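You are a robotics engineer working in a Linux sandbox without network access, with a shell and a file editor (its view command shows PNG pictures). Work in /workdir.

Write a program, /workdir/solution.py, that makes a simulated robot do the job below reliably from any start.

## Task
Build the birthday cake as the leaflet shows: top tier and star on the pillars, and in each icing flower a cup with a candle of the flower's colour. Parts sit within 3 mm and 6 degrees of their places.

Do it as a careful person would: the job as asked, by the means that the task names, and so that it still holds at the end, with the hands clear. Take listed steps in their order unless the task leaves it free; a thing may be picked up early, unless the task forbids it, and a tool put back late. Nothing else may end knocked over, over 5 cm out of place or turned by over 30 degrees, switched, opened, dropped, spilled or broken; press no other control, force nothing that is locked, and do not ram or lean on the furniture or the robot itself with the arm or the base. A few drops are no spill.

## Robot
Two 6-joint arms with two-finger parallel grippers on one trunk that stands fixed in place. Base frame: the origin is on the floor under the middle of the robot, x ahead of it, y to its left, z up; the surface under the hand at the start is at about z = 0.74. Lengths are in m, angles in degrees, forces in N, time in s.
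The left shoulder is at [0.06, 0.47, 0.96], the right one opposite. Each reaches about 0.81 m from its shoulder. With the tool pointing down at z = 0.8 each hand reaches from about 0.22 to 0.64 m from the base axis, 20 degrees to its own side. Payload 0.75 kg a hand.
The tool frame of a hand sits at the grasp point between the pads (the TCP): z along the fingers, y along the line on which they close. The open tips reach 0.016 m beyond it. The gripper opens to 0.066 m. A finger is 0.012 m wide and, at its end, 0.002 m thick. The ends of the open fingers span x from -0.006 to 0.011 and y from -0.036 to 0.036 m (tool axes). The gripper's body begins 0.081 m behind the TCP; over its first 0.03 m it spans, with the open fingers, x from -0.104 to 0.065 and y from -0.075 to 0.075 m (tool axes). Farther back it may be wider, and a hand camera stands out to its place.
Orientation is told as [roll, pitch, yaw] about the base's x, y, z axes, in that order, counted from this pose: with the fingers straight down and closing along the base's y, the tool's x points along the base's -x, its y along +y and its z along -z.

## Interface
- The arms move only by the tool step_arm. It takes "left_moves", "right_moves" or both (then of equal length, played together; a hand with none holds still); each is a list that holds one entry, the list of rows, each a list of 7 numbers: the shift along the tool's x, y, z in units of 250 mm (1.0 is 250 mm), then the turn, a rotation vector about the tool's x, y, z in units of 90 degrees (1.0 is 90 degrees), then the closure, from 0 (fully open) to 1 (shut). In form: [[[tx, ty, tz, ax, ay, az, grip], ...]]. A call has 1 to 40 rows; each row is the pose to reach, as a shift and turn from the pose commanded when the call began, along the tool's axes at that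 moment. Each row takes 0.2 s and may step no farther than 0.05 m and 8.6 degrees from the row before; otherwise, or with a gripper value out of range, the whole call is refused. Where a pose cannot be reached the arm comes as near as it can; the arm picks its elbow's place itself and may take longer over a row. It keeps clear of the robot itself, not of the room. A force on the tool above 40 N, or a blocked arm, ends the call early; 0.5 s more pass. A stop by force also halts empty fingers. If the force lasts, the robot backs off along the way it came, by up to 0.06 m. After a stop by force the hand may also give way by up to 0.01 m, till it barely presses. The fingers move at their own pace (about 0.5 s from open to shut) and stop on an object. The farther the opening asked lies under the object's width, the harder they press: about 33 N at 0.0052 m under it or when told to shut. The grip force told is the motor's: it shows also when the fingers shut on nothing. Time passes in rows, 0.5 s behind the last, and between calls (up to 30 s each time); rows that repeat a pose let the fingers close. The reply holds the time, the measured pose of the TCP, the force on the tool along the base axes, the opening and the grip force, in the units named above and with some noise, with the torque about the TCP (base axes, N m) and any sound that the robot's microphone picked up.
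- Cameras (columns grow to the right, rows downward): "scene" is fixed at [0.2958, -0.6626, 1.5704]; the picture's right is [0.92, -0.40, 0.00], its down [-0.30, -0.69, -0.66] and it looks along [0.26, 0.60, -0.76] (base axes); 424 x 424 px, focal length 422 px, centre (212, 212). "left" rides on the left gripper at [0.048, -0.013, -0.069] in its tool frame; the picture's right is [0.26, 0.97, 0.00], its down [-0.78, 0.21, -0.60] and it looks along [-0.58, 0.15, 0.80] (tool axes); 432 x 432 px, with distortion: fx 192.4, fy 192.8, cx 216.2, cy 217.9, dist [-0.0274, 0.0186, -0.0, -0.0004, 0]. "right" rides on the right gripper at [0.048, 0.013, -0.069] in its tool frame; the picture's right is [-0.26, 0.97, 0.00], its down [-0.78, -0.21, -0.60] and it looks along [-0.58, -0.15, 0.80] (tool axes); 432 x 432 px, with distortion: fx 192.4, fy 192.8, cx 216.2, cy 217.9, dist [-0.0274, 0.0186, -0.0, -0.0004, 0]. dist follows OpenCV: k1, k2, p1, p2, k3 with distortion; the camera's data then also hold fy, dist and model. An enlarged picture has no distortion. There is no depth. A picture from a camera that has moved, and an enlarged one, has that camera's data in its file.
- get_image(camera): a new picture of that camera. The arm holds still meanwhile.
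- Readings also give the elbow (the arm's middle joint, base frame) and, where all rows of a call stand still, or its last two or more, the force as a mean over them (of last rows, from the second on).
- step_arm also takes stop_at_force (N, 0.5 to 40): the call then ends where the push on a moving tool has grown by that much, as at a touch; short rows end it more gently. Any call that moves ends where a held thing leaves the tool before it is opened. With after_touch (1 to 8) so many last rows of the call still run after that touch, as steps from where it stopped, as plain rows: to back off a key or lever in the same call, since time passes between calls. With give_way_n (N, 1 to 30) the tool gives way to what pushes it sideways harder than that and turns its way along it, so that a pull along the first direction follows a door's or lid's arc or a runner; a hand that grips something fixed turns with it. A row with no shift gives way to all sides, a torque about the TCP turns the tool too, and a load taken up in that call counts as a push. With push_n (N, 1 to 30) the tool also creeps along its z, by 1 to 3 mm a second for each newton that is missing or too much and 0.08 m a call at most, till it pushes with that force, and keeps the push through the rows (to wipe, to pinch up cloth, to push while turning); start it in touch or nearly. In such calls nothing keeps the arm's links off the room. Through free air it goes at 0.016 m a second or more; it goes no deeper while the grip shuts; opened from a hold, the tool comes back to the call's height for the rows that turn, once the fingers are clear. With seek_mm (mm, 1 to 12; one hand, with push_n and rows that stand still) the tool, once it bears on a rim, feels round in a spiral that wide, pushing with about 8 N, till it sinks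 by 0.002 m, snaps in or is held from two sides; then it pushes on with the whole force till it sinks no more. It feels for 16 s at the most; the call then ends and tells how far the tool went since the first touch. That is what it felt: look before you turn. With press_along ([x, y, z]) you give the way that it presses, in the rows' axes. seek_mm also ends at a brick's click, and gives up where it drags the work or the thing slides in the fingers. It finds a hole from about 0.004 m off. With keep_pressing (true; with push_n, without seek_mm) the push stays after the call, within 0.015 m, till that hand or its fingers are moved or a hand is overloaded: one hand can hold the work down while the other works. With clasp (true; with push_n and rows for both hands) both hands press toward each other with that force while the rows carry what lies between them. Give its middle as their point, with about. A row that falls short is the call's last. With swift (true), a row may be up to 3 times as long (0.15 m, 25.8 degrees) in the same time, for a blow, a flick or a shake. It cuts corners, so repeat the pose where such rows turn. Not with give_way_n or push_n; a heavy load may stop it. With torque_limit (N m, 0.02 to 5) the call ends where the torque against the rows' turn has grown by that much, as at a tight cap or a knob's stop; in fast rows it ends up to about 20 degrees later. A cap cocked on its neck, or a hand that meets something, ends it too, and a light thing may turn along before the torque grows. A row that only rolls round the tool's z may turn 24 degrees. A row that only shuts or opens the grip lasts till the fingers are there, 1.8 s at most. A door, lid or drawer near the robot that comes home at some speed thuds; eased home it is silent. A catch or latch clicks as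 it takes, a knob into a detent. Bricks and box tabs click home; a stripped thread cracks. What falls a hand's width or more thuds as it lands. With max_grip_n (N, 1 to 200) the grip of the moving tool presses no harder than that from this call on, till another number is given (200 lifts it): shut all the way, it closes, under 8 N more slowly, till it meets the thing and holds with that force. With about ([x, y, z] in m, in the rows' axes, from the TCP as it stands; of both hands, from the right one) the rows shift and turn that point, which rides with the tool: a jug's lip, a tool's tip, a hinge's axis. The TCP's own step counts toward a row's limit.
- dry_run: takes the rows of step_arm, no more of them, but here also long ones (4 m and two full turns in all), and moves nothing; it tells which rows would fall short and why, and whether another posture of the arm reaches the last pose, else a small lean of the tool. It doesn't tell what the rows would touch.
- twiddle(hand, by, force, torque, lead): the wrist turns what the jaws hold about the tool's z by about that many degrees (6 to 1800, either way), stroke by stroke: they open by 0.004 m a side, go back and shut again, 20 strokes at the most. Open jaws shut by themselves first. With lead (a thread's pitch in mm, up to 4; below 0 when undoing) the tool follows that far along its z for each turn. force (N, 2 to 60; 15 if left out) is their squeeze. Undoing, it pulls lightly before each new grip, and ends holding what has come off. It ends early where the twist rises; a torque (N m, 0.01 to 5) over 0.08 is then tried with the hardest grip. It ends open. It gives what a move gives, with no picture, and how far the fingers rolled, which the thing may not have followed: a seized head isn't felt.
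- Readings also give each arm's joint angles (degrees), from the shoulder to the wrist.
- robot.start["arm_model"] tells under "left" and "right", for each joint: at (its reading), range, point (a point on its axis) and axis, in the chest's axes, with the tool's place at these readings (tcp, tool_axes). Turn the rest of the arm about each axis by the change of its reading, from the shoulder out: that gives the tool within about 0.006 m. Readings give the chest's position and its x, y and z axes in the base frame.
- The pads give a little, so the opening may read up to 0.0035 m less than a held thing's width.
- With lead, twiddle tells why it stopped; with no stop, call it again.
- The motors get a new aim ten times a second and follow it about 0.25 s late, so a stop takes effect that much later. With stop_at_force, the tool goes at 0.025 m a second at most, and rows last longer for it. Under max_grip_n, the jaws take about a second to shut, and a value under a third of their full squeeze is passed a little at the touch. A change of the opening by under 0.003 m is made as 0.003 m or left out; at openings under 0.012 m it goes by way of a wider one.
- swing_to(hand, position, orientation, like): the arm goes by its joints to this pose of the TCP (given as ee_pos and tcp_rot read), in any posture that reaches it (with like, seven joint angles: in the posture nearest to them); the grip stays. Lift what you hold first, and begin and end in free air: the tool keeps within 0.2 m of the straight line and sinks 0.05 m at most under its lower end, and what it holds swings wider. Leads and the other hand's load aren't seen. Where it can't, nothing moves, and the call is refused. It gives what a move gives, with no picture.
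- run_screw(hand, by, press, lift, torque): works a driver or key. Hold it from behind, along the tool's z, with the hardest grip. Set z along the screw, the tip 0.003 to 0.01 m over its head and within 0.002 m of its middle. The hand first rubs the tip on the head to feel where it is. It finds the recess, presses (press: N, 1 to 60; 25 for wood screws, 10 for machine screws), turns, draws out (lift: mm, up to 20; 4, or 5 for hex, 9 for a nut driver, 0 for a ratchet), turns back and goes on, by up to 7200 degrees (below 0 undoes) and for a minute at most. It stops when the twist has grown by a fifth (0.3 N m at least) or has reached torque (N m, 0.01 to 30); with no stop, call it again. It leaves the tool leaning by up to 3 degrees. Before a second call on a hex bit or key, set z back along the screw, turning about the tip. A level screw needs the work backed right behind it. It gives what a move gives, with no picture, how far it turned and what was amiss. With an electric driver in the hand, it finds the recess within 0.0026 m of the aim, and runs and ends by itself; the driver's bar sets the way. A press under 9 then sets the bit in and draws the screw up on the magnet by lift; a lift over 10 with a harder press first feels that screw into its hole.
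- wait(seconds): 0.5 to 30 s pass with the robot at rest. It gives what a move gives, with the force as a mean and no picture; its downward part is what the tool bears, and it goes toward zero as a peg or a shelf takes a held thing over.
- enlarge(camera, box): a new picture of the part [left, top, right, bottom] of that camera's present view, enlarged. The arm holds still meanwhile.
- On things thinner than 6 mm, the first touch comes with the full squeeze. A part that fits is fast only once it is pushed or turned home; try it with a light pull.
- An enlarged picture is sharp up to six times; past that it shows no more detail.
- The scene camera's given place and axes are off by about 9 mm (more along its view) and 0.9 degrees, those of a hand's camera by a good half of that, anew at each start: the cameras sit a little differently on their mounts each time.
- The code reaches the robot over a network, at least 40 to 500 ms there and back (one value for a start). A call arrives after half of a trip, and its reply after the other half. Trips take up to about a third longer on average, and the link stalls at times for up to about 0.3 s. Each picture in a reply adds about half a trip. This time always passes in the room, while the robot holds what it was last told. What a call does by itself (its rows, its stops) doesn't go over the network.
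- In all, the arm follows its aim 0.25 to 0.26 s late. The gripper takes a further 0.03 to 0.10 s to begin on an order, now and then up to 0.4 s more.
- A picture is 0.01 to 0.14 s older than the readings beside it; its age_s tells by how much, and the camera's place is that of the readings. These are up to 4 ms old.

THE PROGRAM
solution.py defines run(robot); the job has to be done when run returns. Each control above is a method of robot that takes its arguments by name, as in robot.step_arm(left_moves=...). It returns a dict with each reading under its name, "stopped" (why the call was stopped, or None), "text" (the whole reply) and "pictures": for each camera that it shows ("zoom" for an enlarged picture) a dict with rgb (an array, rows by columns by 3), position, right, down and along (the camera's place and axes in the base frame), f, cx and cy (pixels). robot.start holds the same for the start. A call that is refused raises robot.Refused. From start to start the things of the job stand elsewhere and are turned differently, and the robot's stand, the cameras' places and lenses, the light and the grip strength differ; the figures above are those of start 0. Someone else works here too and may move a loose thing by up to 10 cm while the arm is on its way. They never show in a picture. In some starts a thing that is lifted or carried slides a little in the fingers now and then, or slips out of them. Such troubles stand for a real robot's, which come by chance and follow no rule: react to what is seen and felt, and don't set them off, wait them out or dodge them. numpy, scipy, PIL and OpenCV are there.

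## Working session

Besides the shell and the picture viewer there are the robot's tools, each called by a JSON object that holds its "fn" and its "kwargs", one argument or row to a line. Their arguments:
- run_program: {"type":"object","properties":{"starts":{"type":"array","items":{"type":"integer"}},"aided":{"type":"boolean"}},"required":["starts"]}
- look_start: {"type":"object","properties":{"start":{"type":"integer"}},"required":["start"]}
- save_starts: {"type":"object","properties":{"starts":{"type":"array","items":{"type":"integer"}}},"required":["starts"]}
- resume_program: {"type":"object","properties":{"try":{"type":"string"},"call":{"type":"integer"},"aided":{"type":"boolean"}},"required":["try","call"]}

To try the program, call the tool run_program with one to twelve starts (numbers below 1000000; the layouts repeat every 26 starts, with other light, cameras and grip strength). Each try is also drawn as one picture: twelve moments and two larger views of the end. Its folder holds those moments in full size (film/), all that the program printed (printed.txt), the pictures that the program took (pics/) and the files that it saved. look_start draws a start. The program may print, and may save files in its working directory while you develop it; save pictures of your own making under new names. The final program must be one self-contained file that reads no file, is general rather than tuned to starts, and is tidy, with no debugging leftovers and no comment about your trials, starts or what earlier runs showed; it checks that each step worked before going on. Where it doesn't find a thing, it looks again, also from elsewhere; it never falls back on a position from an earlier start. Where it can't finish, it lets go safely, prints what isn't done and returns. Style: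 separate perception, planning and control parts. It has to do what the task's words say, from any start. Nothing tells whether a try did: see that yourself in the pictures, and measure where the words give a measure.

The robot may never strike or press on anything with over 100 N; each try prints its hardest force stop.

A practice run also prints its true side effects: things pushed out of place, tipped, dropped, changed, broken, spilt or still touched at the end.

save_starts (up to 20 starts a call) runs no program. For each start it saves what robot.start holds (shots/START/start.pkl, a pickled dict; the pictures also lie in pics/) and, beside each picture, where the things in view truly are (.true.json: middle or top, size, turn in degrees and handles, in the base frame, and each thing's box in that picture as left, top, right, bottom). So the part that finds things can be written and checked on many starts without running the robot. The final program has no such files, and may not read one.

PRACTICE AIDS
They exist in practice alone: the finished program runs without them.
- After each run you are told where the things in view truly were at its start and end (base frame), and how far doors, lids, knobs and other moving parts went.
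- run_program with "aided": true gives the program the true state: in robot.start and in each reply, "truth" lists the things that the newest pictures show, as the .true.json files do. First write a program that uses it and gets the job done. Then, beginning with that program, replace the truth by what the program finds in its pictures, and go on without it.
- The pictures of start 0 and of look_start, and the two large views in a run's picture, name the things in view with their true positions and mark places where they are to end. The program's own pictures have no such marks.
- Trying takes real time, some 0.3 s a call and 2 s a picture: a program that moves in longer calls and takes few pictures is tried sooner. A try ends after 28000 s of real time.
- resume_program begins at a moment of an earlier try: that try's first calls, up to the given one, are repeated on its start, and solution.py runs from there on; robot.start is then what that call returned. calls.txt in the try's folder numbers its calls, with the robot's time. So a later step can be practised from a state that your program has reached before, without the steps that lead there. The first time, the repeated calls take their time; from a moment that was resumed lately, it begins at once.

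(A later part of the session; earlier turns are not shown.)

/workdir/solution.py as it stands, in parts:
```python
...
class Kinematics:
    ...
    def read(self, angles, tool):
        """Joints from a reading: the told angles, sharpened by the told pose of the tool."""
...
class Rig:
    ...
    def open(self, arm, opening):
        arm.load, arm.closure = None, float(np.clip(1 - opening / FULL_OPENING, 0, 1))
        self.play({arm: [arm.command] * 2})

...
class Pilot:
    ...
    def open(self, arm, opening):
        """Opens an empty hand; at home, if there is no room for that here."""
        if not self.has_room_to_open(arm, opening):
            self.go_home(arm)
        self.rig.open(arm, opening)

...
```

```bash
cd /workdir; rm -rf dev/src_v13; cp -r src dev/src_v13; python3 dev/final.py /workdir/solution.py; cp solution.py dev/final_v13.py; wc solution.py; python3 -c "import ast,sys; ast.parse(open('solution.py').read())"; grep -n "LOG\|CHECKPOINT\|pickle\|open(" solution.py | grep -v "rig.open\|self.open\|def open\|pilot.open\|to_open" | head
```

```text
unused local outlines {'eye'}
attrs never read set()
undefined set()
long lines [] lines 3043
  3043  18699 155230 solution.py
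```

{"fn": "run_program", "kwargs": {
  "starts": [212,213,214,215,216,217,218,219,220,221,222,223]
}}

```text
start 212: the program ran to its end; ended at 2245 s after 1425 calls; force stops 0; side effects: none; picture: runs/092_start212/film.png
truly, at the start (base frame, m): iced birthday cake middle [0.587, -0.216, 0.781], turned 94.0 degrees; spiked pillar middle [0.453, -0.406, 0.789], turned -91.0 degrees; spiked pillar middle [0.513, -0.407, 0.789], turned -91.0 degrees; spiked pillar middle [0.452, -0.461, 0.789], turned -91.0 degrees; spiked pillar middle [0.512, -0.462, 0.789], turned -91.0 degrees; separator plate middle [0.627, -0.438, 0.774], turned -91.0 degrees; small top tier middle [0.507, -0.539, 0.784], turned -91.0 degrees; gold star topper middle [0.657, -0.538, 0.774], turned -91.0 degrees; candle cup middle [0.378, 0.044, 0.747], turned 135.0 degrees; candle cup middle [0.476, 0.089, 0.76], turned -10.0 degrees; candle cup middle [0.51, 0.085, 0.759], turned -90.0 degrees
truly, at the end (base frame, m): iced birthday cake middle [0.593, -0.222, 0.781], turned 95.0 degrees; spiked pillar middle [0.621, -0.245, 0.832], turned 178.0 degrees; spiked pillar middle [0.569, -0.249, 0.832], turned 169.0 degrees; spiked pillar middle [0.565, -0.198, 0.832], turned -23.0 degrees; separator plate middle [0.594, -0.222, 0.886], turned 95.0 degrees; small top tier middle [0.593, -0.222, 0.9], turned 124.0 degrees; gold star topper middle [0.592, -0.223, 0.938], turned -86.0 degrees; candle cup middle [0.653, -0.25, 0.821], turned -145.0 degrees; pink striped candle middle [0.588, -0.156, 0.855], turned -24.0 degrees; candle cup middle [0.534, -0.194, 0.821], turned -150.0 degrees; blue striped candle middle [0.652, -0.25, 0.855], turned -138.0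 degrees; candle cup middle [0.588, -0.156, 0.821], turned -55.0 degrees; yellow striped candle middle [0.583, 0.087, 0.773], turned -88.0 degrees; candle cup middle [0.539, -0.259, 0.821], turned -59.0 degrees; pink striped candle middle [0.598, -0.287, 0.855], turned -174.0 degrees; candle cup middle [0.48, 0.087, 0.759], turned -43.0 degrees
Setback: the pillar did not go in.
Setback: a cup sticks in its hole.
Setback: a cup sticks in its hole.
Setback: a cup sticks in its hole.
Setback: a cup has shifted.
Setback: a candle is no longer where it was.
Not done: cup, yellow candle.

start 213: the program ran to its end; ended at 1970 s after 1375 calls; force stops 0; side effects: none; picture: runs/092_start213/film.png
truly, at the start (base frame, m): iced birthday cake middle [0.394, 0.02, 0.781], turned 62.0 degrees; spiked pillar middle [0.269, -0.211, 0.789], turned -87.0 degrees; spiked pillar middle [0.328, -0.208, 0.789], turned -87.0 degrees; spiked pillar middle [0.272, -0.266, 0.789], turned -87.0 degrees; spiked pillar middle [0.332, -0.262, 0.789], turned -87.0 degrees; separator plate middle [0.445, -0.231, 0.774], turned -87.0 degrees; small top tier middle [0.331, -0.34, 0.784], turned -87.0 degrees; gold star topper middle [0.481, -0.329, 0.774], turned -87.0 degrees; candle cup middle [0.615, 0.409, 0.747], turned -61.0 degrees; pink striped candle middle [0.43, 0.415, 0.773], turned -90.0 degrees; candle cup middle [0.221, 0.505, 0.747], turned -160.0 degrees; blue striped candle middle [0.495, 0.35, 0.773], turned -90.0 degrees; candle cup middle [0.356, 0.472, 0.747], turned -88.0 degrees; yellow striped candle middle [0.43, 0.285, 0.773], turned -90.0 degrees; candle cup middle [0.553, 0.308, 0.747], turned 117.0 degrees; pink striped candle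 middle [0.495, 0.285, 0.773], turned -90.0 degrees
truly, at the end (base frame, m): iced birthday cake middle [0.392, 0.016, 0.781], turned 60.0 degrees; spiked pillar middle [0.402, -0.02, 0.832], turned 30.0 degrees; spiked pillar middle [0.428, 0.025, 0.832], turned 46.0 degrees; spiked pillar middle [0.357, 0.006, 0.832], turned 24.0 degrees; spiked pillar middle [0.383, 0.051, 0.832], turned 22.0 degrees; separator plate middle [0.393, 0.016, 0.886], turned -120.0 degrees; small top tier middle [0.392, 0.017, 0.9], turned -177.0 degrees; gold star topper middle [0.392, 0.015, 0.938], turned 61.0 degrees; candle cup middle [0.359, -0.041, 0.821], turned -139.0 degrees; pink striped candle middle [0.359, -0.041, 0.855], turned 121.0 degrees; candle cup middle [0.359, 0.073, 0.821], turned -132.0 degrees; blue striped candle middle [0.359, 0.073, 0.855], turned 40.0 degrees; candle cup middle [0.425, -0.041, 0.821], turned 28.0 degrees; yellow striped candle middle [0.326, 0.016, 0.855], turned 99.0 degrees; candle cup middle [0.425, 0.073, 0.821], turned -9.0 degrees; pink striped candle middle [0.425, 0.072, 0.855], turned -83.0 degrees
Setback: a cup could not be taken.
The cake is built.

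start 214: the program ran to its end; ended at 2538 s after 1470 calls; force stops 0; side effects: none; picture: runs/092_start214/film.png
truly, at the start (base frame, m): iced birthday cake middle [0.41, -0.115, 0.781], turned -147.0 degrees; spiked pillar middle [0.382, -0.332, 0.789], turned -92.0 degrees; spiked pillar middle [0.442, -0.334, 0.789], turned -92.0 degrees; spiked pillar middle [0.381, -0.387, 0.789], turned -92.0 degrees; spiked pillar middle [0.441, -0.389, 0.789], turned -92.0 degrees; separator plate middle [0.556, -0.367, 0.774], turned -92.0 degrees; small top tier middle [0.433, -0.466, 0.784], turned -92.0 degrees; gold star topper middle [0.583, -0.468, 0.774], turned -92.0 degrees; pink striped candle middle [0.48, 0.265, 0.773], turned -90.0 degrees; candle cup middle [0.279, 0.135, 0.747], turned 25.0 degrees; blue striped candle middle [0.545, 0.2, 0.773], turned -90.0 degrees; candle cup middle [0.278, 0.188, 0.747], turned 107.0 degrees; yellow striped candle middle [0.48, 0.135, 0.773], turned -90.0 degrees; candle cup middle [0.441, 0.027, 0.755], turned -65.0 degrees; pink striped candle middle [0.545, 0.135, 0.773], turned -90.0 degrees; candle cup middle [0.651, 0.155, 0.747], turned 93.0 degrees
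truly, at the end (base frame, m): iced birthday cake middle [0.416, -0.119, 0.781], turned -153.0 degrees; spiked pillar middle [0.381, -0.108, 0.832], turned -2.0 degrees; spiked pillar middle [0.405, -0.154, 0.832], turned -155.0 degrees; spiked pillar middle [0.451, -0.13, 0.832], turned -159.0 degrees; separator plate middle [0.416, -0.119, 0.886], turned 117.0 degrees; small top tier middle [0.416, -0.119, 0.9], turned -100.0 degrees; gold star topper middle [0.415, -0.12, 0.938], turned 26.0 degrees; pink striped candle middle [0.358, -0.149, 0.855], turned 38.0 degrees; candle cup middle [0.357, -0.149, 0.821], turned 42.0 degrees; blue striped candle middle [0.42, -0.054, 0.855], turned 79.0 degrees; candle cup middle [0.419, -0.054, 0.821], turned 163.0 degrees; yellow striped candle middle [0.472, -0.154, 0.855], turned -11.0 degrees; candle cup middle [0.472, -0.155, 0.821], turned -138.0 degrees; pink striped candle middle [0.474, -0.089, 0.855], turned 124.0 degrees; candle cup middle [0.361, -0.083, 0.821], turned -44.0 degrees; blue striped candle middle [0.413, -0.185, 0.855], turned 34.0 degrees
Setback: the cup did not go in.
Setback: the cup did not go in.
Setback: the cake is no longer where it was.
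Setback: the cake is no longer where it was.
Setback: the candle could not be handed over.
The cake is built.

start 215: the program ran to its end; ended at 2850 s after 1534 calls; force stops 0; side effects: none; picture: runs/092_start215/film.png
truly, at the start (base frame, m): iced birthday cake middle [0.566, -0.051, 0.781], turned 36.0 degrees; spiked pillar middle [0.414, -0.263, 0.789], turned -91.0 degrees; spiked pillar middle [0.474, -0.264, 0.789], turned -91.0 degrees; spiked pillar middle [0.413, -0.318, 0.789], turned -91.0 degrees; spiked pillar middle [0.473, -0.319, 0.789], turned -91.0 degrees; separator plate middle [0.588, -0.296, 0.774], turned -91.0 degrees; small top tier middle [0.466, -0.396, 0.784], turned -91.0 degrees; gold star topper middle [0.616, -0.397, 0.774], turned -91.0 degrees; candle cup middle [0.456, 0.37, 0.747], turned 100.0 degrees; pink striped candle middle [0.58, 0.315, 0.773], turned -90.0 degrees; candle cup middle [0.39, 0.128, 0.747], turned 173.0 degrees; blue striped candle middle [0.645, 0.25, 0.773], turned -90.0 degrees; candle cup middle [0.386, 0.338, 0.747], turned -175.0 degrees; candle cup middle [0.705, 0.183, 0.747], turned 165.0 degrees; pink striped candle middle [0.645, 0.185, 0.773], turned -90.0 degrees; candle cup middle [0.378, 0.222, 0.747], turned -89.0 degrees
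truly, at the end (base frame, m): iced birthday cake middle [0.561, -0.053, 0.781], turned 40.0 degrees; spiked pillar middle [0.564, -0.016, 0.832], turned -2.0 degrees; spiked pillar middle [0.597, -0.056, 0.832], turned 69.0 degrees; spiked pillar middle [0.558, -0.09, 0.832], turned 143.0 degrees; spiked pillar middle [0.524, -0.05, 0.832], turned 10.0 degrees; separator plate middle [0.561, -0.053, 0.886], turned -50.0 degrees; small top tier middle [0.562, -0.053, 0.9], turned 139.0 degrees; gold star topper middle [0.561, -0.054, 0.938], turned -138.0 degrees; candle cup middle [0.572, -0.118, 0.821], turned 52.0 degrees; pink striped candle middle [0.51, -0.095, 0.855], turned 20.0 degrees; candle cup middle [0.51, -0.096, 0.821], turned -48.0 degrees; blue striped candle middle [0.572, -0.118, 0.855], turned -11.0 degrees; yellow striped candle middle [0.5, -0.031, 0.855], turned 41.0 degrees; candle cup middle [0.696, 0.193, 0.747], turned -153.0 degrees; pink striped candle middle [0.611, -0.011, 0.855], turned 179.0 degrees; candle cup middle [0.549, 0.012, 0.821], turned -4.0 degrees
Setback: a cup could not be taken.
Setback: no move was found that has room.
Setback: no move was found that has room.
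Setback: no move was found that has room.
Setback: a tier is no longer where it was.
Setback: the pink candle does not sit right.
Not done: cup, yellow candle.

start 216: the program ran to its end; ended at 1929 s after 1425 calls; force stops 0; side effects: none; picture: runs/092_start216/film.png
truly, at the start (base frame, m): iced birthday cake middle [0.519, -0.079, 0.781], turned 180.0 degrees; spiked pillar middle [0.41, -0.274, 0.789], turned -84.0 degrees; spiked pillar middle [0.47, -0.268, 0.789], turned -84.0 degrees; spiked pillar middle [0.416, -0.329, 0.789], turned -84.0 degrees; spiked pillar middle [0.476, -0.322, 0.789], turned -84.0 degrees; separator plate middle [0.588, -0.285, 0.774], turned -84.0 degrees; small top tier middle [0.48, -0.4, 0.784], turned -84.0 degrees; gold star topper middle [0.628, -0.381, 0.774], turned -84.0 degrees; candle cup middle [0.395, 0.25, 0.759], turned -102.0 degrees; pink striped candle middle [0.53, 0.315, 0.773], turned -90.0 degrees; candle cup middle [0.664, 0.276, 0.747], turned -143.0 degrees; blue striped candle middle [0.595, 0.25, 0.773], turned -90.0 degrees; candle cup middle [0.438, 0.383, 0.747], turned 146.0 degrees; yellow striped candle middle [0.53, 0.185, 0.773], turned -90.0 degrees; candle cup middle [0.324, 0.157, 0.747], turned 109.0 degrees; pink striped candle middle [0.595, 0.185, 0.773], turned -90.0 degrees
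truly, at the end (base frame, m): iced birthday cake middle [0.52, -0.074, 0.781], turned 178.0 degrees; spiked pillar middle [0.546, -0.048, 0.832], turned 87.0 degrees; spiked pillar middle [0.495, -0.047, 0.832], turned -41.0 degrees; spiked pillar middle [0.545, -0.1, 0.832], turned 96.0 degrees; spiked pillar middle [0.493, -0.099, 0.832], turned 105.0 degrees; separator plate middle [0.52, -0.074, 0.886], turned 88.0 degrees; small top tier middle [0.521, -0.073, 0.9], turned 117.0 degrees; gold star topper middle [0.521, -0.072, 0.938], turned 177.0 degrees; candle cup middle [0.489, -0.016, 0.821], turned 43.0 degrees; pink striped candle middle [0.455, -0.072, 0.855], turned 49.0 degrees; candle cup middle [0.551, -0.132, 0.821], turned 23.0 degrees; blue striped candle middle [0.485, -0.13, 0.855], turned -142.0 degrees; candle cup middle [0.555, -0.018, 0.821], turned -38.0 degrees; yellow striped candle middle [0.55, -0.132, 0.855], turned -29.0 degrees; candle cup middle [0.485, -0.13, 0.821], turned -44.0 degrees; pink striped candle middle [0.585, -0.076, 0.855], turned 129.0 degrees
The cake is built.

start 217: the program ran to its end; ended at 3690 s after 2338 calls; force stops 0; side effects: none; picture: runs/092_start217/film.png
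truly, at the start (base frame, m): iced birthday cake middle [0.588, -0.034, 0.781], turned 179.0 degrees; spiked pillar middle [0.525, -0.284, 0.789], turned -94.0 degrees; spiked pillar middle [0.585, -0.288, 0.789], turned -94.0 degrees; spiked pillar middle [0.521, -0.339, 0.789], turned -94.0 degrees; spiked pillar middle [0.581, -0.343, 0.789], turned -94.0 degrees; separator plate middle [0.698, -0.326, 0.774], turned -94.0 degrees; small top tier middle [0.571, -0.42, 0.784], turned -94.0 degrees; gold star topper middle [0.721, -0.428, 0.774], turned -94.0 degrees; candle cup middle [0.436, 0.124, 0.747], turned -161.0 degrees; pink striped candle middle [0.63, 0.315, 0.773], turned -90.0 degrees; candle cup middle [0.413, 0.14, 0.755], turned 73.0 degrees; blue striped candle middle [0.695, 0.25, 0.773], turned -90.0 degrees; candle cup middle [0.407, 0.289, 0.755], turned 71.0 degrees; yellow striped candle middle [0.63, 0.185, 0.773], turned -90.0 degrees; candle cup middle [0.504, 0.381, 0.747], turned 71.0 degrees; pink striped candle middle [0.695, 0.185, 0.773], turned -90.0 degrees
truly, at the end (base frame, m): iced birthday cake middle [0.594, -0.033, 0.781], turned 180.0 degrees; spiked pillar middle [0.619, -0.007, 0.832], turned -15.0 degrees; spiked pillar middle [0.619, -0.059, 0.832], turned 52.0 degrees; spiked pillar middle [0.567, -0.059, 0.832], turned 103.0 degrees; spiked pillar middle [0.567, -0.007, 0.832], turned -15.0 degrees; separator plate middle [0.594, -0.033, 0.886], turned -90.0 degrees; small top tier middle [0.594, -0.034, 0.9], turned -75.0 degrees; gold star topper middle [0.593, -0.034, 0.938], turned 1.0 degrees; candle cup middle [0.528, -0.033, 0.821], turned -75.0 degrees; pink striped candle middle [0.528, -0.032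, 0.855], turned -1.0 degrees; blue striped candle middle [0.56, -0.09, 0.855], turned -130.0 degrees; candle cup middle [0.659, -0.033, 0.821], turned 120.0 degrees; yellow striped candle middle [0.626, -0.09, 0.855], turned -127.0 degrees; candle cup middle [0.56, -0.09, 0.821], turned -73.0 degrees; pink striped candle middle [0.659, -0.033, 0.855], turned -169.0 degrees; candle cup middle [0.561, 0.024, 0.821], turned 149.0 degrees
Setback: the pillar did not go in.
Setback: the cup did not go in.
Setback: the cake could not be pushed.
Setback: the cake could not be pushed.
Setback: the pink candle does not sit right.
Setback: the cake could not be pushed.
Setback: the blue candle does not sit right.
Setback: the blue candle does not sit right.
Setback: the yellow candle does not sit right.
Setback: the yellow candle does not sit right.
Setback: the yellow candle does not sit right.
The cake is built.

start 218: the program ran to its end; ended at 1970 s after 1258 calls; force stops 0; side effects: none; picture: runs/092_start218/film.png
truly, at the start (base frame, m): iced birthday cake middle [0.385, -0.064, 0.781], turned -3.0 degrees; spiked pillar middle [0.331, -0.302, 0.789], turned -102.0 degrees; spiked pillar middle [0.39, -0.314, 0.789], turned -102.0 degrees; spiked pillar middle [0.32, -0.355, 0.789], turned -102.0 degrees; spiked pillar middle [0.379, -0.367, 0.789], turned -102.0 degrees; separator plate middle [0.497, -0.366, 0.774], turned -102.0 degrees; small top tier middle [0.359, -0.442, 0.784], turned -102.0 degrees; gold star topper middle [0.506, -0.47, 0.774], turned -102.0 degrees; candle cup middle [0.257, 0.233, 0.747], turned -84.0 degrees; pink striped candle middle [0.48, 0.265, 0.773], turned -90.0 degrees; candle cup middle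 [0.602, 0.176, 0.747], turned 151.0 degrees; blue striped candle middle [0.545, 0.2, 0.773], turned -90.0 degrees; candle cup middle [0.291, 0.135, 0.747], turned -14.0 degrees; yellow striped candle middle [0.48, 0.135, 0.773], turned -90.0 degrees; candle cup middle [0.625, 0.148, 0.747], turned -85.0 degrees; pink striped candle middle [0.545, 0.135, 0.773], turned -90.0 degrees
truly, at the end (base frame, m): iced birthday cake middle [0.385, -0.065, 0.781], turned -3.0 degrees; spiked pillar middle [0.36, -0.037, 0.832], turned 17.0 degrees; spiked pillar middle [0.357, -0.089, 0.832], turned 28.0 degrees; spiked pillar middle [0.409, -0.092, 0.832], turned -175.0 degrees; separator plate middle [0.384, -0.065, 0.886], turned -3.0 degrees; small top tier middle [0.385, -0.065, 0.9], turned 26.0 degrees; gold star topper middle [0.383, -0.065, 0.938], turned -4.0 degrees; candle cup middle [0.414, -0.123, 0.821], turned 33.0 degrees; pink striped candle middle [0.319, -0.061, 0.855], turned 47.0 degrees; candle cup middle [0.45, -0.068, 0.821], turned 74.0 degrees; blue striped candle middle [0.421, -0.009, 0.855], turned 88.0 degrees; candle cup middle [0.319, -0.061, 0.821], turned 87.0 degrees; yellow striped candle middle [0.354, -0.005, 0.855], turned 143.0 degrees; candle cup middle [0.355, -0.005, 0.821], turned -63.0 degrees; pink striped candle middle [0.45, -0.068, 0.855], turned 123.0 degrees; candle cup middle [0.421, -0.009, 0.821], turned -13.0 degrees
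Setback: the pillar did not go in.
Setback: a candle is no longer where it was.
The cake is built.

start 219: the program ran to its end; ended at 1862 s after 1290 calls; force stops 0; side effects: none; picture: runs/092_start219/film.png
truly, at the start (base frame, m): iced birthday cake middle [0.433, -0.115, 0.781], turned -7.0 degrees; spiked pillar middle [0.299, -0.302, 0.789], turned -88.0 degrees; spiked pillar middle [0.359, -0.3, 0.789], turned -88.0 degrees; spiked pillar middle [0.301, -0.357, 0.789], turned -88.0 degrees; spiked pillar middle [0.361, -0.355, 0.789], turned -88.0 degrees; separator plate middle [0.475, -0.327, 0.774], turned -88.0 degrees; small top tier middle [0.358, -0.432, 0.784], turned -88.0 degrees; gold star topper middle [0.508, -0.426, 0.774], turned -88.0 degrees; candle cup middle [0.274, 0.17, 0.747], turned 94.0 degrees; pink striped candle middle [0.48, 0.315, 0.773], turned -90.0 degrees; candle cup middle [0.283, 0.269, 0.747], turned -144.0 degrees; blue striped candle middle [0.545, 0.25, 0.773], turned -90.0 degrees; candle cup middle [0.286, 0.207, 0.747], turned -165.0 degrees; yellow striped candle middle [0.48, 0.185, 0.773], turned -90.0 degrees; candle cup middle [0.483, 0.369, 0.747], turned 94.0 degrees; pink striped candle middle [0.545, 0.185, 0.773], turned -90.0 degrees
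truly, at the end (base frame, m): iced birthday cake middle [0.434, -0.115, 0.781], turned -7.0 degrees; spiked pillar middle [0.456, -0.144, 0.832], turned -152.0 degrees; spiked pillar middle [0.463, -0.093, 0.832], turned 48.0 degrees; spiked pillar middle [0.405, -0.137, 0.832], turned 41.0 degrees; separator plate middle [0.434, -0.114, 0.886], turned -7.0 degrees; small top tier middle [0.435, -0.114, 0.9], turned -165.0 degrees; gold star topper middle [0.433, -0.114, 0.938], turned -7.0 degrees; candle cup middle [0.46, -0.176, 0.821], turned -11.0 degrees; pink striped candle middle [0.499, -0.123, 0.855], turned 41.0 degrees; candle cup middle [0.394, -0.168, 0.821], turned -39.0 degrees; blue striped candle middle [0.474, -0.063, 0.855], turned 113.0 degrees; candle cup middle [0.408, -0.054, 0.821], turned -19.0 degrees; yellow striped candle middle [0.408, -0.054, 0.855], turned 93.0 degrees; candle cup middle [0.499, -0.123, 0.821], turned 70.0 degrees; pink striped candle middle [0.369, -0.107, 0.855], turned -145.0 degrees; candle cup middle [0.369, -0.107, 0.821], turned -116.0 degrees
The cake is built.

start 220: the program ran to its end; ended at 2187 s after 1542 calls; force stops 0; side effects: none; picture: runs/092_start220/film.png
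truly, at the start (base frame, m): iced birthday cake middle [0.558, -0.002, 0.781], turned 111.0 degrees; spiked pillar middle [0.396, -0.319, 0.789], turned -71.0 degrees; spiked pillar middle [0.453, -0.3, 0.789], turned -71.0 degrees; spiked pillar middle [0.413, -0.371, 0.789], turned -72.0 degrees; spiked pillar middle [0.47, -0.352, 0.789], turned -72.0 degrees; separator plate middle [0.571, -0.292, 0.774], turned -72.0 degrees; small top tier middle [0.49, -0.427, 0.784], turned -72.0 degrees; gold star topper middle [0.632, -0.378, 0.774], turned -71.0 degrees; candle cup middle [0.721, 0.393, 0.747], turned -161.0 degrees; pink striped candle middle [0.58, 0.365, 0.773], turned -90.0 degrees; blue striped candle middle [0.645, 0.3, 0.773], turned -90.0 degrees; candle cup middle [0.537, 0.416, 0.747], turned 108.0 degrees; candle cup middle [0.342, 0.397, 0.755], turned -105.0 degrees; candle cup middle [0.357, 0.21, 0.755], turned 73.0 degrees; blue striped candle middle [0.58, 0.3, 0.773], turned -90.0 degrees; candle cup middle [0.382, 0.273, 0.747], turned 150.0 degrees
truly, at the end (base frame, m): iced birthday cake middle [0.564, -0.012, 0.781], turned 115.0 degrees; spiked pillar middle [0.598, -0.024, 0.832], turned 143.0 degrees; spiked pillar middle [0.577, 0.023, 0.832], turned 148.0 degrees; spiked pillar middle [0.551, -0.046, 0.832], turned 175.0 degrees; spiked pillar middle [0.53, 0.001, 0.832], turned 145.0 degrees; separator plate middle [0.565, -0.012, 0.886], turned 115.0 degrees; small top tier middle [0.564, -0.011, 0.9], turned 133.0 degrees; gold star topper middle [0.563, -0.011, 0.938], turned 113.0 degrees; candle cup middle [0.526, -0.065, 0.821], turned 84.0 degrees; pink striped candle middle [0.536, 0.047, 0.855], turned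 -104.0 degrees; candle cup middle [0.499, -0.006, 0.821], turned 100.0 degrees; blue striped candle middle [0.629, -0.018, 0.855], turned 128.0 degrees; candle cup middle [0.592, -0.072, 0.821], turned 72.0 degrees; yellow striped candle middle [0.602, 0.042, 0.855], turned -93.0 degrees; candle cup middle [0.63, -0.018, 0.821], turned -149.0 degrees; pink striped candle middle [0.591, -0.071, 0.855], turned -121.0 degrees
Setback: a cup is no longer where it was.
Setback: the cake is no longer where it was.
The cake is built.

start 221: the program ran to its end; ended at 2006 s after 1389 calls; force stops 0; side effects: none; picture: runs/092_start221/film.png
truly, at the start (base frame, m): iced birthday cake middle [0.478, -0.045, 0.781], turned 127.0 degrees; spiked pillar middle [0.393, -0.288, 0.789], turned -86.0 degrees; spiked pillar middle [0.453, -0.284, 0.789], turned -86.0 degrees; spiked pillar middle [0.396, -0.343, 0.789], turned -86.0 degrees; spiked pillar middle [0.456, -0.339, 0.789], turned -86.0 degrees; separator plate middle [0.569, -0.307, 0.774], turned -86.0 degrees; small top tier middle [0.456, -0.416, 0.784], turned -86.0 degrees; gold star topper middle [0.606, -0.405, 0.774], turned -86.0 degrees; candle cup middle [0.401, 0.37, 0.747], turned -110.0 degrees; candle cup middle [0.395, 0.098, 0.747], turned 20.0 degrees; candle cup middle [0.305, 0.198, 0.755], turned -108.0 degrees; pink pillar board middle [0.502, -0.351, 0.75], turned -86.0 degrees
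truly, at the end (base frame, m): iced birthday cake middle [0.483, -0.048, 0.781], turned 131.0 degrees; spiked pillar middle [0.446, -0.045, 0.832], turned 49.0 degrees; spiked pillar middle [0.48, -0.084, 0.832], turned -180.0 degrees; spiked pillar middle [0.519, -0.05, 0.832], turned 146.0 degrees; separator plate middle [0.483, -0.047, 0.886], turned -49.0 degrees; small top tier middle [0.483, -0.047, 0.9], turned 115.0 degrees; gold star topper middle [0.484, -0.046, 0.938], turned -48.0 degrees; candle cup middle [0.461, -0.11, 0.821], turned -64.0 degrees; pink striped candle middle [0.44, 0.001, 0.855], turned 62.0 degrees; candle cup middle [0.526, -0.098, 0.821], turned 5.0 degrees; blue striped candle middle [0.547, -0.035, 0.855], turned 130.0 degrees; candle cup middle [0.419, -0.061, 0.821], turned -17.0 degrees; yellow striped candle middle [0.461, -0.11, 0.855], turned 33.0 degrees; candle cup middle [0.44, 0.001, 0.821], turned 85.0 degrees; pink striped candle middle [0.525, -0.098, 0.855], turned -54.0 degrees; candle cup middle [0.504, 0.015, 0.821], turned 27.0 degrees
Setback: the cake could not be pushed.
Setback: the yellow candle did not go in.
The cake is built.

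start 222: the program ran to its end; ended at 1822 s after 1317 calls; force stops 0; side effects: none; picture: runs/092_start222/film.png
truly, at the start (base frame, m): iced birthday cake middle [0.414, -0.137, 0.781], turned -153.0 degrees; spiked pillar middle [0.349, -0.38, 0.789], turned -84.0 degrees; spiked pillar middle [0.409, -0.375, 0.789], turned -84.0 degrees; spiked pillar middle [0.354, -0.435, 0.789], turned -84.0 degrees; spiked pillar middle [0.414, -0.429, 0.789], turned -84.0 degrees; separator plate middle [0.526, -0.393, 0.774], turned -84.0 degrees; small top tier middle [0.416, -0.506, 0.784], turned -84.0 degrees; gold star topper middle [0.566, -0.49, 0.774], turned -84.0 degrees; candle cup middle [0.607, 0.246, 0.747], turned -24.0 degrees; pink striped candle middle [0.48, 0.265, 0.773], turned -90.0 degrees; candle cup middle [0.271, 0.128, 0.747], turned 98.0 degrees; blue striped candle middle [0.545, 0.2, 0.773], turned -90.0 degrees; candle cup middle [0.251, 0.192, 0.755], turned 45.0 degrees; yellow striped candle middle [0.48, 0.135, 0.773], turned -90.0 degrees; candle cup middle [0.357, 0.029, 0.755], turned 57.0 degrees; pink striped candle middle [0.545, 0.135, 0.773], turned -90.0 degrees
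truly, at the end (base frame, m): iced birthday cake middle [0.414, -0.138, 0.781], turned -153.0 degrees; spiked pillar middle [0.379, -0.126, 0.832], turned -2.0 degrees; spiked pillar middle [0.425, -0.103, 0.832], turned 2.0 degrees; spiked pillar middle [0.403, -0.172, 0.832], turned -157.0 degrees; spiked pillar middle [0.449, -0.149, 0.832], turned -131.0 degrees; separator plate middle [0.414, -0.138, 0.886], turned -63.0 degrees; small top tier middle [0.414, -0.138, 0.9], turned 82.0 degrees; gold star topper middle [0.414, -0.138, 0.938], turned -153.0 degrees; candle cup middle [0.417, -0.072, 0.821], turned 144.0 degrees; pink striped candle middle [0.355, -0.168, 0.855], turned 7.0 degrees; candle cup middle [0.359, -0.103, 0.821], turned 69.0 degrees; blue striped candle middle [0.411, -0.204, 0.855], turned 165.0 degrees; candle cup middle [0.472, -0.108, 0.821], turned 155.0 degrees; yellow striped candle middle [0.359, -0.103, 0.855], turned 116.0 degrees; candle cup middle [0.47, -0.174, 0.821], turned 44.0 degrees; pink striped candle middle [0.472, -0.107, 0.855], turned 145.0 degrees
Setback: the yellow candle did not go in.
Setback: the yellow candle does not sit right.
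Setback: a candle is no longer where it was.
Setback: the yellow candle does not sit right.
The cake is built.

start 223: the program ran to its end; ended at 1805 s after 1282 calls; force stops 0; side effects: none; picture: runs/092_start223/film.png
truly, at the start (base frame, m): iced birthday cake middle [0.461, -0.07, 0.781], turned 162.0 degrees; spiked pillar middle [0.38, -0.264, 0.789], turned -92.0 degrees; spiked pillar middle [0.44, -0.265, 0.789], turned -92.0 degrees; spiked pillar middle [0.378, -0.319, 0.789], turned -92.0 degrees; spiked pillar middle [0.438, -0.32, 0.789], turned -92.0 degrees; separator plate middle [0.554, -0.299, 0.774], turned -92.0 degrees; small top tier middle [0.431, -0.397, 0.784], turned -92.0 degrees; gold star topper middle [0.581, -0.4, 0.774], turned -92.0 degrees; candle cup middle [0.407, 0.107, 0.747], turned -36.0 degrees; pink striped candle middle [0.48, 0.315, 0.773], turned -90.0 degrees; candle cup middle [0.345, 0.25, 0.759], turned -90.0 degrees; blue striped candle middle [0.545, 0.25, 0.773], turned -90.0 degrees; candle cup middle [0.617, 0.199, 0.747], turned -83.0 degrees; yellow striped candle middle [0.48, 0.185, 0.773], turned -90.0 degrees; candle cup middle [0.601, 0.372, 0.747], turned 34.0 degrees; pink striped candle middle [0.545, 0.185, 0.773], turned -90.0 degrees
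truly, at the end (base frame, m): iced birthday cake middle [0.459, -0.07, 0.781], turned 164.0 degrees; spiked pillar middle [0.476, -0.102, 0.832], turned -156.0 degrees; spiked pillar middle [0.491, -0.052, 0.832], turned -147.0 degrees; spiked pillar middle [0.427, -0.087, 0.832], turned 28.0 degrees; separator plate middle [0.459, -0.07, 0.886], turned -106.0 degrees; small top tier middle [0.459, -0.07, 0.9], turned 32.0 degrees; gold star topper middle [0.46, -0.069, 0.938], turned 164.0 degrees; candle cup middle [0.474, -0.133, 0.821], turned -164.0 degrees; pink striped candle middle [0.522, -0.088, 0.855], turned -57.0 degrees; candle cup middle [0.396, -0.051, 0.821], turned 86.0 degrees; blue striped candle middle [0.506, -0.023, 0.855], turned 82.0 degrees; candle cup middle [0.411, -0.115, 0.821], turned -47.0 degrees; yellow striped candle middle [0.474, -0.133, 0.855], turned 7.0 degrees; candle cup middle [0.522, -0.088, 0.821], turned 26.0 degrees; pink striped candle middle [0.396, -0.052, 0.855], turned -125.0 degrees; candle cup middle [0.506, -0.024, 0.821], turned 1.0 degrees
The cake is built.
```

```bash
cd /workdir; ls runs | tail -14; cmp solution.py dev/final_v13.py && echo same; cat dev/verdict.py | head -60; ls runs/092_start215; cat dev/pj.py
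```

```text
090_start211
091_start211
092_start212
092_start213
092_start214
092_start215
092_start216
092_start217
092_start218
092_start219
092_start220
092_start221
092_start222
092_start223
same
from lib import *
def verdict(d):
    r=rec(d)
    if not r['start'].get('truth'): return
    log=r['log']; last=max(i for i,l in enumerate(log) if l['name']=='step_arm' and l['args'].get('left_moves',l['args'].get('right_moves'))[0][-1][6]==1.0)
    pics=[l['reply']['truth'] for l in log[last:] if l.get('reply',{}).get('pictures') and l['reply'].get('truth')]; T=[]
    for t in [t for p in pics[::-1] for t in p]:
        if not any(o['name']==t['name'] and np.linalg.norm(np.subtract(o['centre'],t['centre']))<.008 for o in T): T.append(t)
    job=marks(r,'move')[-1]; c=[t for t in T if 'iced' in t['name']][0]; y=yaw_of(job.world.cake.pose); y+=wrap(c['yaw']*DEG-y,np.pi); P=planar(*c['centre'][:2],0,y)
    c0=[t for l in [r['start']]+[l.get('reply',{}) for l in log[:60]] for t in l.get('truth',[]) or [] if 'iced' in t['name']]
    H=dict(pillar=.8325,cup=.8215,plate=.886,tier=.8995,star=.9375,candle=.855); out={}
    for p in job.world.places:
        g=apply(P,np.r_[p.local[:2,3],H[p.name]]); C=[t for t in T if {'cup':'cup','candle':f'{p.colour} striped'}.get(p.name,p.name) in t['name'] and 'board' not in t['name']]
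        t=min(C,key=lambda t:length(t['centre']-g),default=None)
        if t is None or length(t['centre']-g)>.015: out.setdefault(p.name,[]).append('?'); continue
        e=(t['centre']-g)/MM; tw=f"/{wrap(t['yaw']-y/DEG,360/p.kind.symmetry):.0f}" if p.kind.symmetry else ''
        out.setdefault(p.name,[]).append(f"{length(e[:2]):.1f}{'' if abs(e[2])<1.1 else f'z{e[2]:.1f}'}/{t['tilt']}{tw}")
    print(d.split('start')[1],' '.join(f"{k[:3]} {' '.join(v)};" for k,v in out.items()),'cake',np.round(np.subtract(c['centre'],c0[0]['centre'])[:2]/MM),round(c['yaw']-c0[0]['yaw']))
if __name__=='__main__':
    for d in sorted(glob.glob(f'/workdir/runs/{int(sys.argv[1]):03d}_*')):
        try: verdict(d)
        except Exception as e: print(d,repr(e))
calls.txt
film
film.png
pics
printed.txt
solution.py
import json,glob,os,numpy as np,cv2,sys
def pics(d):
    calls=[l.split() for l in open(d+'/calls.txt')]; pc=[c for c in calls if c[3] in('get_image','enlarge')]
    F=sorted((f for f in glob.glob(d+'/pics/*.png') if not os.path.basename(f).startswith('000_')),key=lambda f:int(os.path.basename(f).split('_')[0]))
    F=F[len(F)-len(pc):]
    return [dict(json.load(open(f[:-4]+'.json')),file=f,call=int(c[0]),t=float(c[1]),kind=c[3]) for f,c in zip(F,pc)]
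def aim(p,z=.75):
    e=np.array(p['position']); R=np.array([p['right'],p['down'],p['along']]).T
    r=R@np.array([(216-p['cx'])/p['f'],(216-p['cy'])/p['f'],1]); return e+r*(z-e[2])/r[2]
def sheet(P,out,w=6,s=250,g=.8):
    ims=[]
    for p in P:
        im=cv2.resize(cv2.imread(p['file']),(s,s),interpolation=cv2.INTER_AREA); im=((im/255.)**g*255).astype(np.uint8); cv2.putText(im,str(p['call']),(3,14),0,.5,(0,255,0),1); ims.append(im)
    while len(ims)%w: ims.append(0*ims[0])
    cv2.imwrite(out,np.vstack([np.hstack(ims[i:i+w]) for i in range(0,len(ims),w)]))
if __name__=='__main__':
    P=pics(glob.glob(f'/workdir/runs/{int(sys.argv[1]):03d}_start{sys.argv[2]}')[0]); a,b=int(sys.argv[3]),int(sys.argv[4])
    Q=[p for p in P if a<=p['call']<=b]
    print('; '.join(f"{p['call']}{'W' if p['kind']=='get_image' else ''} {aim(p)[0]:.2f},{aim(p)[1]:.2f}" for p in Q))
    if len(sys.argv)>5: sheet(Q,'/tmp/s.png')
```

View /workdir/runs/092_start215/film.png

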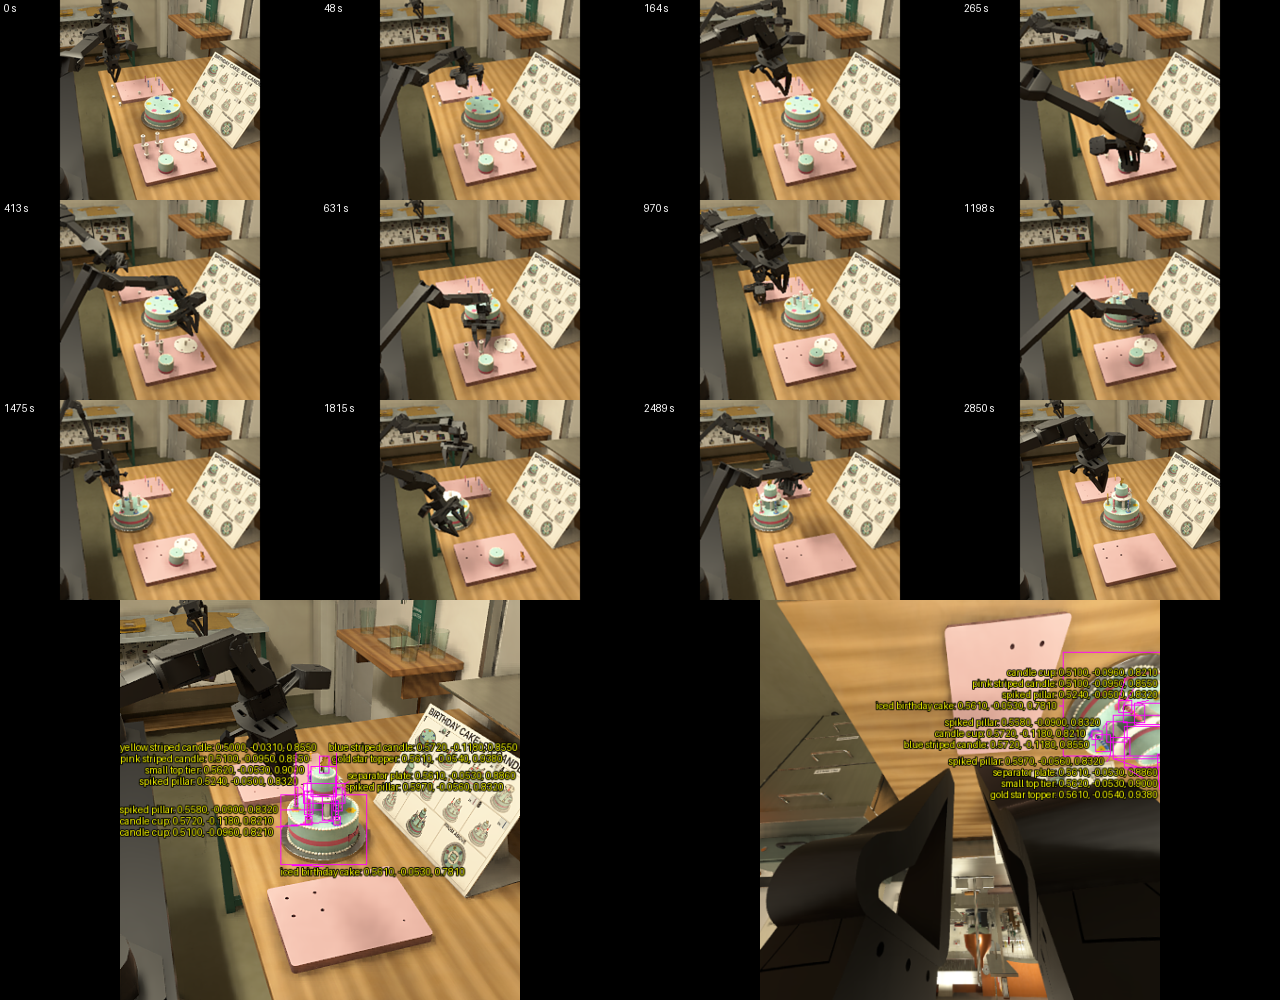

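```bash
cd /workdir; cat > dev/v92.py <<'EOF'
import numpy as np
R={
213:((.394,.02,62),(.392,.016,60),"p .402 -.02 .832;p .428 .025 .832;p .357 .006 .832;p .383 .051 .832;P .393 .016 .886 -120;T .392 .017 .9;S .392 .015 .938 61;c .359 -.041 .821;K .359 -.041 .855;c .359 .073 .821;B .359 .073 .855;c .425 -.041 .821;Y .326 .016 .855;c .425 .073 .821;K .425 .072 .855"),
214:((.41,-.115,-147),(.416,-.119,-153),"p .381 -.108 .832;p .405 -.154 .832;p .451 -.13 .832;P .416 -.119 .886 117;T .416 -.119 .9;S .415 -.12 .938 26;K .358 -.149 .855;c .357 -.149 .821;B .42 -.054 .855;c .419 -.054 .821;Y .472 -.154 .855;c .472 -.155 .821;K .474 -.089 .855;c .361 -.083 .821;B .413 -.185 .855"),
216:((.519,-.079,180),(.52,-.074,178),"p .546 -.048 .832;p .495 -.047 .832;p .545 -.1 .832;p .493 -.099 .832;P .52 -.074 .886 88;T .521 -.073 .9;S .521 -.072 .938 177;c .489 -.016 .821;K .455 -.072 .855;c .551 -.132 .821;B .485 -.13 .855;c .555 -.018 .821;Y .55 -.132 .855;c .485 -.13 .821;K .585 -.076 .855"),
217:((.588,-.034,179),(.594,-.033,180),"p .619 -.007 .832;p .619 -.059 .832;p .567 -.059 .832;p .567 -.007 .832;P .594 -.033 .886 -90;T .594 -.034 .9;S .593 -.034 .938 1;c .528 -.033 .821;K .528 -.032 .855;B .56 -.09 .855;c .659 -.033 .821;Y .626 -.09 .855;c .56 -.09 .821;K .659 -.033 .855;c .561 .024 .821"),
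218:((.385,-.064,-3),(.385,-.065,-3),"p .36 -.037 .832;p .357 -.089 .832;p .409 -.092 .832;P .384 -.065 .886 -3;T .385 -.065 .9;S .383 -.065 .938 -4;c .414 -.123 .821;K .319 -.061 .855;c .45 -.068 .821;B .421 -.009 .855;c .319 -.061 .821;Y .354 -.005 .855;c .355 -.005 .821;K .45 -.068 .855;c .421 -.009 .821"),
219:((.433,-.115,-7),(.434,-.115,-7),"p .456 -.144 .832;p .463 -.093 .832;p .405 -.137 .832;P .434 -.114 .886 -7;T .435 -.114 .9;S .433 -.114 .938 -7;c .46 -.176 .821;K .499 -.123 .855;c .394 -.168 .821;B .474 -.063 .855;c .408 -.054 .821;Y .408 -.054 .855;c .499 -.123 .821;K .369 -.107 .855;c .369 -.107 .821"),
220:((.558,-.002,111),(.564,-.012,115),"p .598 -.024 .832;p .577 .023 .832;p .551 -.046 .832;p .53 .001 .832;P .565 -.012 .886 115;T .564 -.011 .9;S .563 -.011 .938 113;c .526 -.065 .821;K .536 .047 .855;c .499 -.006 .821;B .629 -.018 .855;c .592 -.072 .821;Y .602 .042 .855;c .63 -.018 .821;K .591 -.071 .855"),
221:((.478,-.045,127),(.483,-.048,131),"p .446 -.045 .832;p .48 -.084 .832;p .519 -.05 .832;P .483 -.047 .886 -49;T .483 -.047 .9;S .484 -.046 .938 -48;c .461 -.11 .821;K .44 .001 .855;c .526 -.098 .821;B .547 -.035 .855;c .419 -.061 .821;Y .461 -.11 .855;c .44 .001 .821;K .525 -.098 .855;c .504 .015 .821"),
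222:((.414,-.137,-153),(.414,-.138,-153),"p .379 -.126 .832;p .425 -.103 .832;p .403 -.172 .832;p .449 -.149 .832;P .414 -.138 .886 -63;T .414 -.138 .9;S .414 -.138 .938 -153;c .417 -.072 .821;K .355 -.168 .855;c .359 -.103 .821;B .411 -.204 .855;c .472 -.108 .821;Y .359 -.103 .855;c .47 -.174 .821;K .472 -.107 .855"),
223:((.461,-.07,162),(.459,-.07,164),"p .476 -.102 .832;p .491 -.052 .832;p .427 -.087 .832;P .459 -.07 .886 -106;T .459 -.07 .9;S .46 -.069 .938 164;c .474 -.133 .821;K .522 -.088 .855;c .396 -.051 .821;B .506 -.023 .855;c .411 -.115 .821;Y .474 -.133 .855;c .522 -.088 .821;K .396 -.052 .855;c .506 -.024 .821"),
}
H=dict(p=.8325,c=.8215,P=.886,T=.8995,S=.9375,K=.855,B=.855,Y=.855)
ANG=dict(p=[45,135,225,315],c=range(0,360,60),K=[0,180],B=[60,240],Y=[120,300]); RAD=dict(p=.0368,c=.0657,K=.0657,B=.0657,Y=.0657)
for s,(c0,c,txt) in R.items():
    worst=0;tw=0
    for it in txt.split(';'):
        k,*v=it.split(); v=list(map(float,v))
        G=[np.r_[c[0]+RAD[k]*np.cos(np.radians(a+c[2])),c[1]+RAD[k]*np.sin(np.radians(a+c[2])),H[k]] for a in ANG[k]] if k in ANG else [np.r_[c[:2],H[k]]]
        worst=max(worst,min(np.linalg.norm(g-v[:3]) for g in G))
        if k in'PS': m=90 if k=='P' else 180; tw=max(tw,abs((v[3]-c[2]+m/2)%m-m/2))
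    print(s,f'worst {worst*1e3:.1f} mm, turn {tw:.0f} deg; cake moved {np.hypot(c[0]-c0[0],c[1]-c0[1])*1e3:.0f} mm {abs((c[2]-c0[2]+180)%360-180)} deg')
EOF
python3 dev/v92.py; python3 - <<'EOF'
import cv2,numpy as np
ims=[]
for s in (214,216,217,218,219,220,221,222,223,213):
    im=cv2.imread(f'/workdir/runs/092_start{s}/film.png')[600:1000,120:520].copy(); cv2.putText(im,str(s),(5,20),0,.7,(0,255,0),2); ims.append(im)
import glob; print(sorted(glob.glob('/workdir/runs/092_start214/film/*')))
EOF
cat dev/sim.py | head -60; ls dev/worlds | head -40
```

```text
213 worst 1.1 mm, turn 1 deg; cake moved 4 mm 2 deg
214 worst 1.5 mm, turn 1 deg; cake moved 7 mm 6 deg
216 worst 2.3 mm, turn 1 deg; cake moved 5 mm 2 deg
217 worst 1.5 mm, turn 1 deg; cake moved 6 mm 1 deg
218 worst 2.1 mm, turn 1 deg; cake moved 1 mm 0 deg
219 worst 1.5 mm, turn 0 deg; cake moved 1 mm 0 deg
220 worst 1.5 mm, turn 2 deg; cake moved 12 mm 4 deg
221 worst 2.3 mm, turn 1 deg; cake moved 6 mm 4 deg
222 worst 1.3 mm, turn 0 deg; cake moved 1 mm 0 deg
223 worst 1.5 mm, turn 0 deg; cake moved 2 mm 2 deg
['/workdir/runs/092_start214/film/00_0s.png', '/workdir/runs/092_start214/film/01_57s.png', '/workdir/runs/092_start214/film/02_138s.png', '/workdir/runs/092_start214/film/03_226s.png', '/workdir/runs/092_start214/film/04_367s.png', '/workdir/runs/092_start214/film/05_562s.png', '/workdir/runs/092_start214/film/06_855s.png', '/workdir/runs/092_start214/film/07_1063s.png', '/workdir/runs/092_start214/film/08_1308s.png', '/workdir/runs/092_start214/film/09_1609s.png', '/workdir/runs/092_start214/film/10_2082s.png', '/workdir/runs/092_start214/film/11_2538s.png']
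from lib import *
import multiprocessing,traceback
def sim(k):
    job=world(k); W=job.world; arms=job.rig.arms; out=f'{k} ({W.cake.pose[0,3]:.2f},{W.cake.pose[1,3]:.2f}): '; t=time.process_time(); n=0
    def push(m): W.move_cake(shift(m.way)@W.cake.pose); return f' <{"FLAT" if abs(m.tool[2,1])>abs(m.tool[2,0]) else ""}{m.arm.hand[0]}{bearing(m.way)/DEG:.0f},{length(m.way)*100:.0f}>'
    try:
        for step in W.steps:
            out+=' '+step[0].name[:3]+':'
            while (P:=[p for p in step if not p.part]):
                n+=1; assert n<50
                t1=time.process_time(); m=easiest(arms,W,lambda p:p.next_move(P)); dt=time.process_time()-t1
                if isinstance(m,Push): out+=push(m)
                elif m.sequel:
                    T=m.sequel; a=T.arm; a.load,a.grip,a.hold=m.part,T.grip,inverse(T.grasp); W.loose.remove(m.part); q0=a.q; m.part.pose=m.goal; a.q=a.postures(m.goal@T.grasp)
                    o=easiest(arms,W,lambda p:p.onward(a,P)); a.load=None; a.q=q0
                    out+=f' H{m.arm.hand[0]}({m.cost:.1f}>{o.cost:.1f})'; m.part.pose=o.goal; o.place.part=m.part
                elif m.place: out+=f' {m.arm.hand[0]}{m.cost:.1f}'+('e' if m.grip is not m.part.kind.grips[0] else ''); m.part.pose=m.goal; m.place.part=m.part; W.loose.remove(m.part)
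                else: out+=f' {"T" if m.goal[2,3]<.755 else "B"}{(m.part.kind.grips+m.part.kind.other_grips).index(m.grip)}({m.cost:.1f})'; m.part.pose=m.goal; m.part.was_laid=True
                if dt>6: out+=f'[{dt:.0f}s]'
        while length(W.cake.pose[:3,3]-W.cake_home)>.02:
            n+=1; assert n<70
            out+=push(easiest(arms,W,lambda p:p.push(W.cake_home,.09)))
    except Exception: out+=' FAIL '+traceback.format_exc()[-300:]; open(f'/tmp/fail{k}.pkl','wb').write(dumps(job))
    print(out,f'| {n} moves {time.process_time()-t:.0f}s',flush=True)
if __name__=='__main__':
    with multiprocessing.Pool(2) as p: p.map(sim,[int(a) for a in sys.argv[1:]] or worlds(),1)
0.pkl
1.pkl
10.pkl
11.pkl
12.pkl
13.pkl
14.pkl
15.pkl
16.pkl
17.pkl
18.pkl
19.pkl
2.pkl
20.pkl
21.pkl
22.pkl
23.pkl
24.pkl
25.pkl
3.pkl
4.pkl
5.pkl
6.pkl
7.pkl
8.pkl
9.pkl
```

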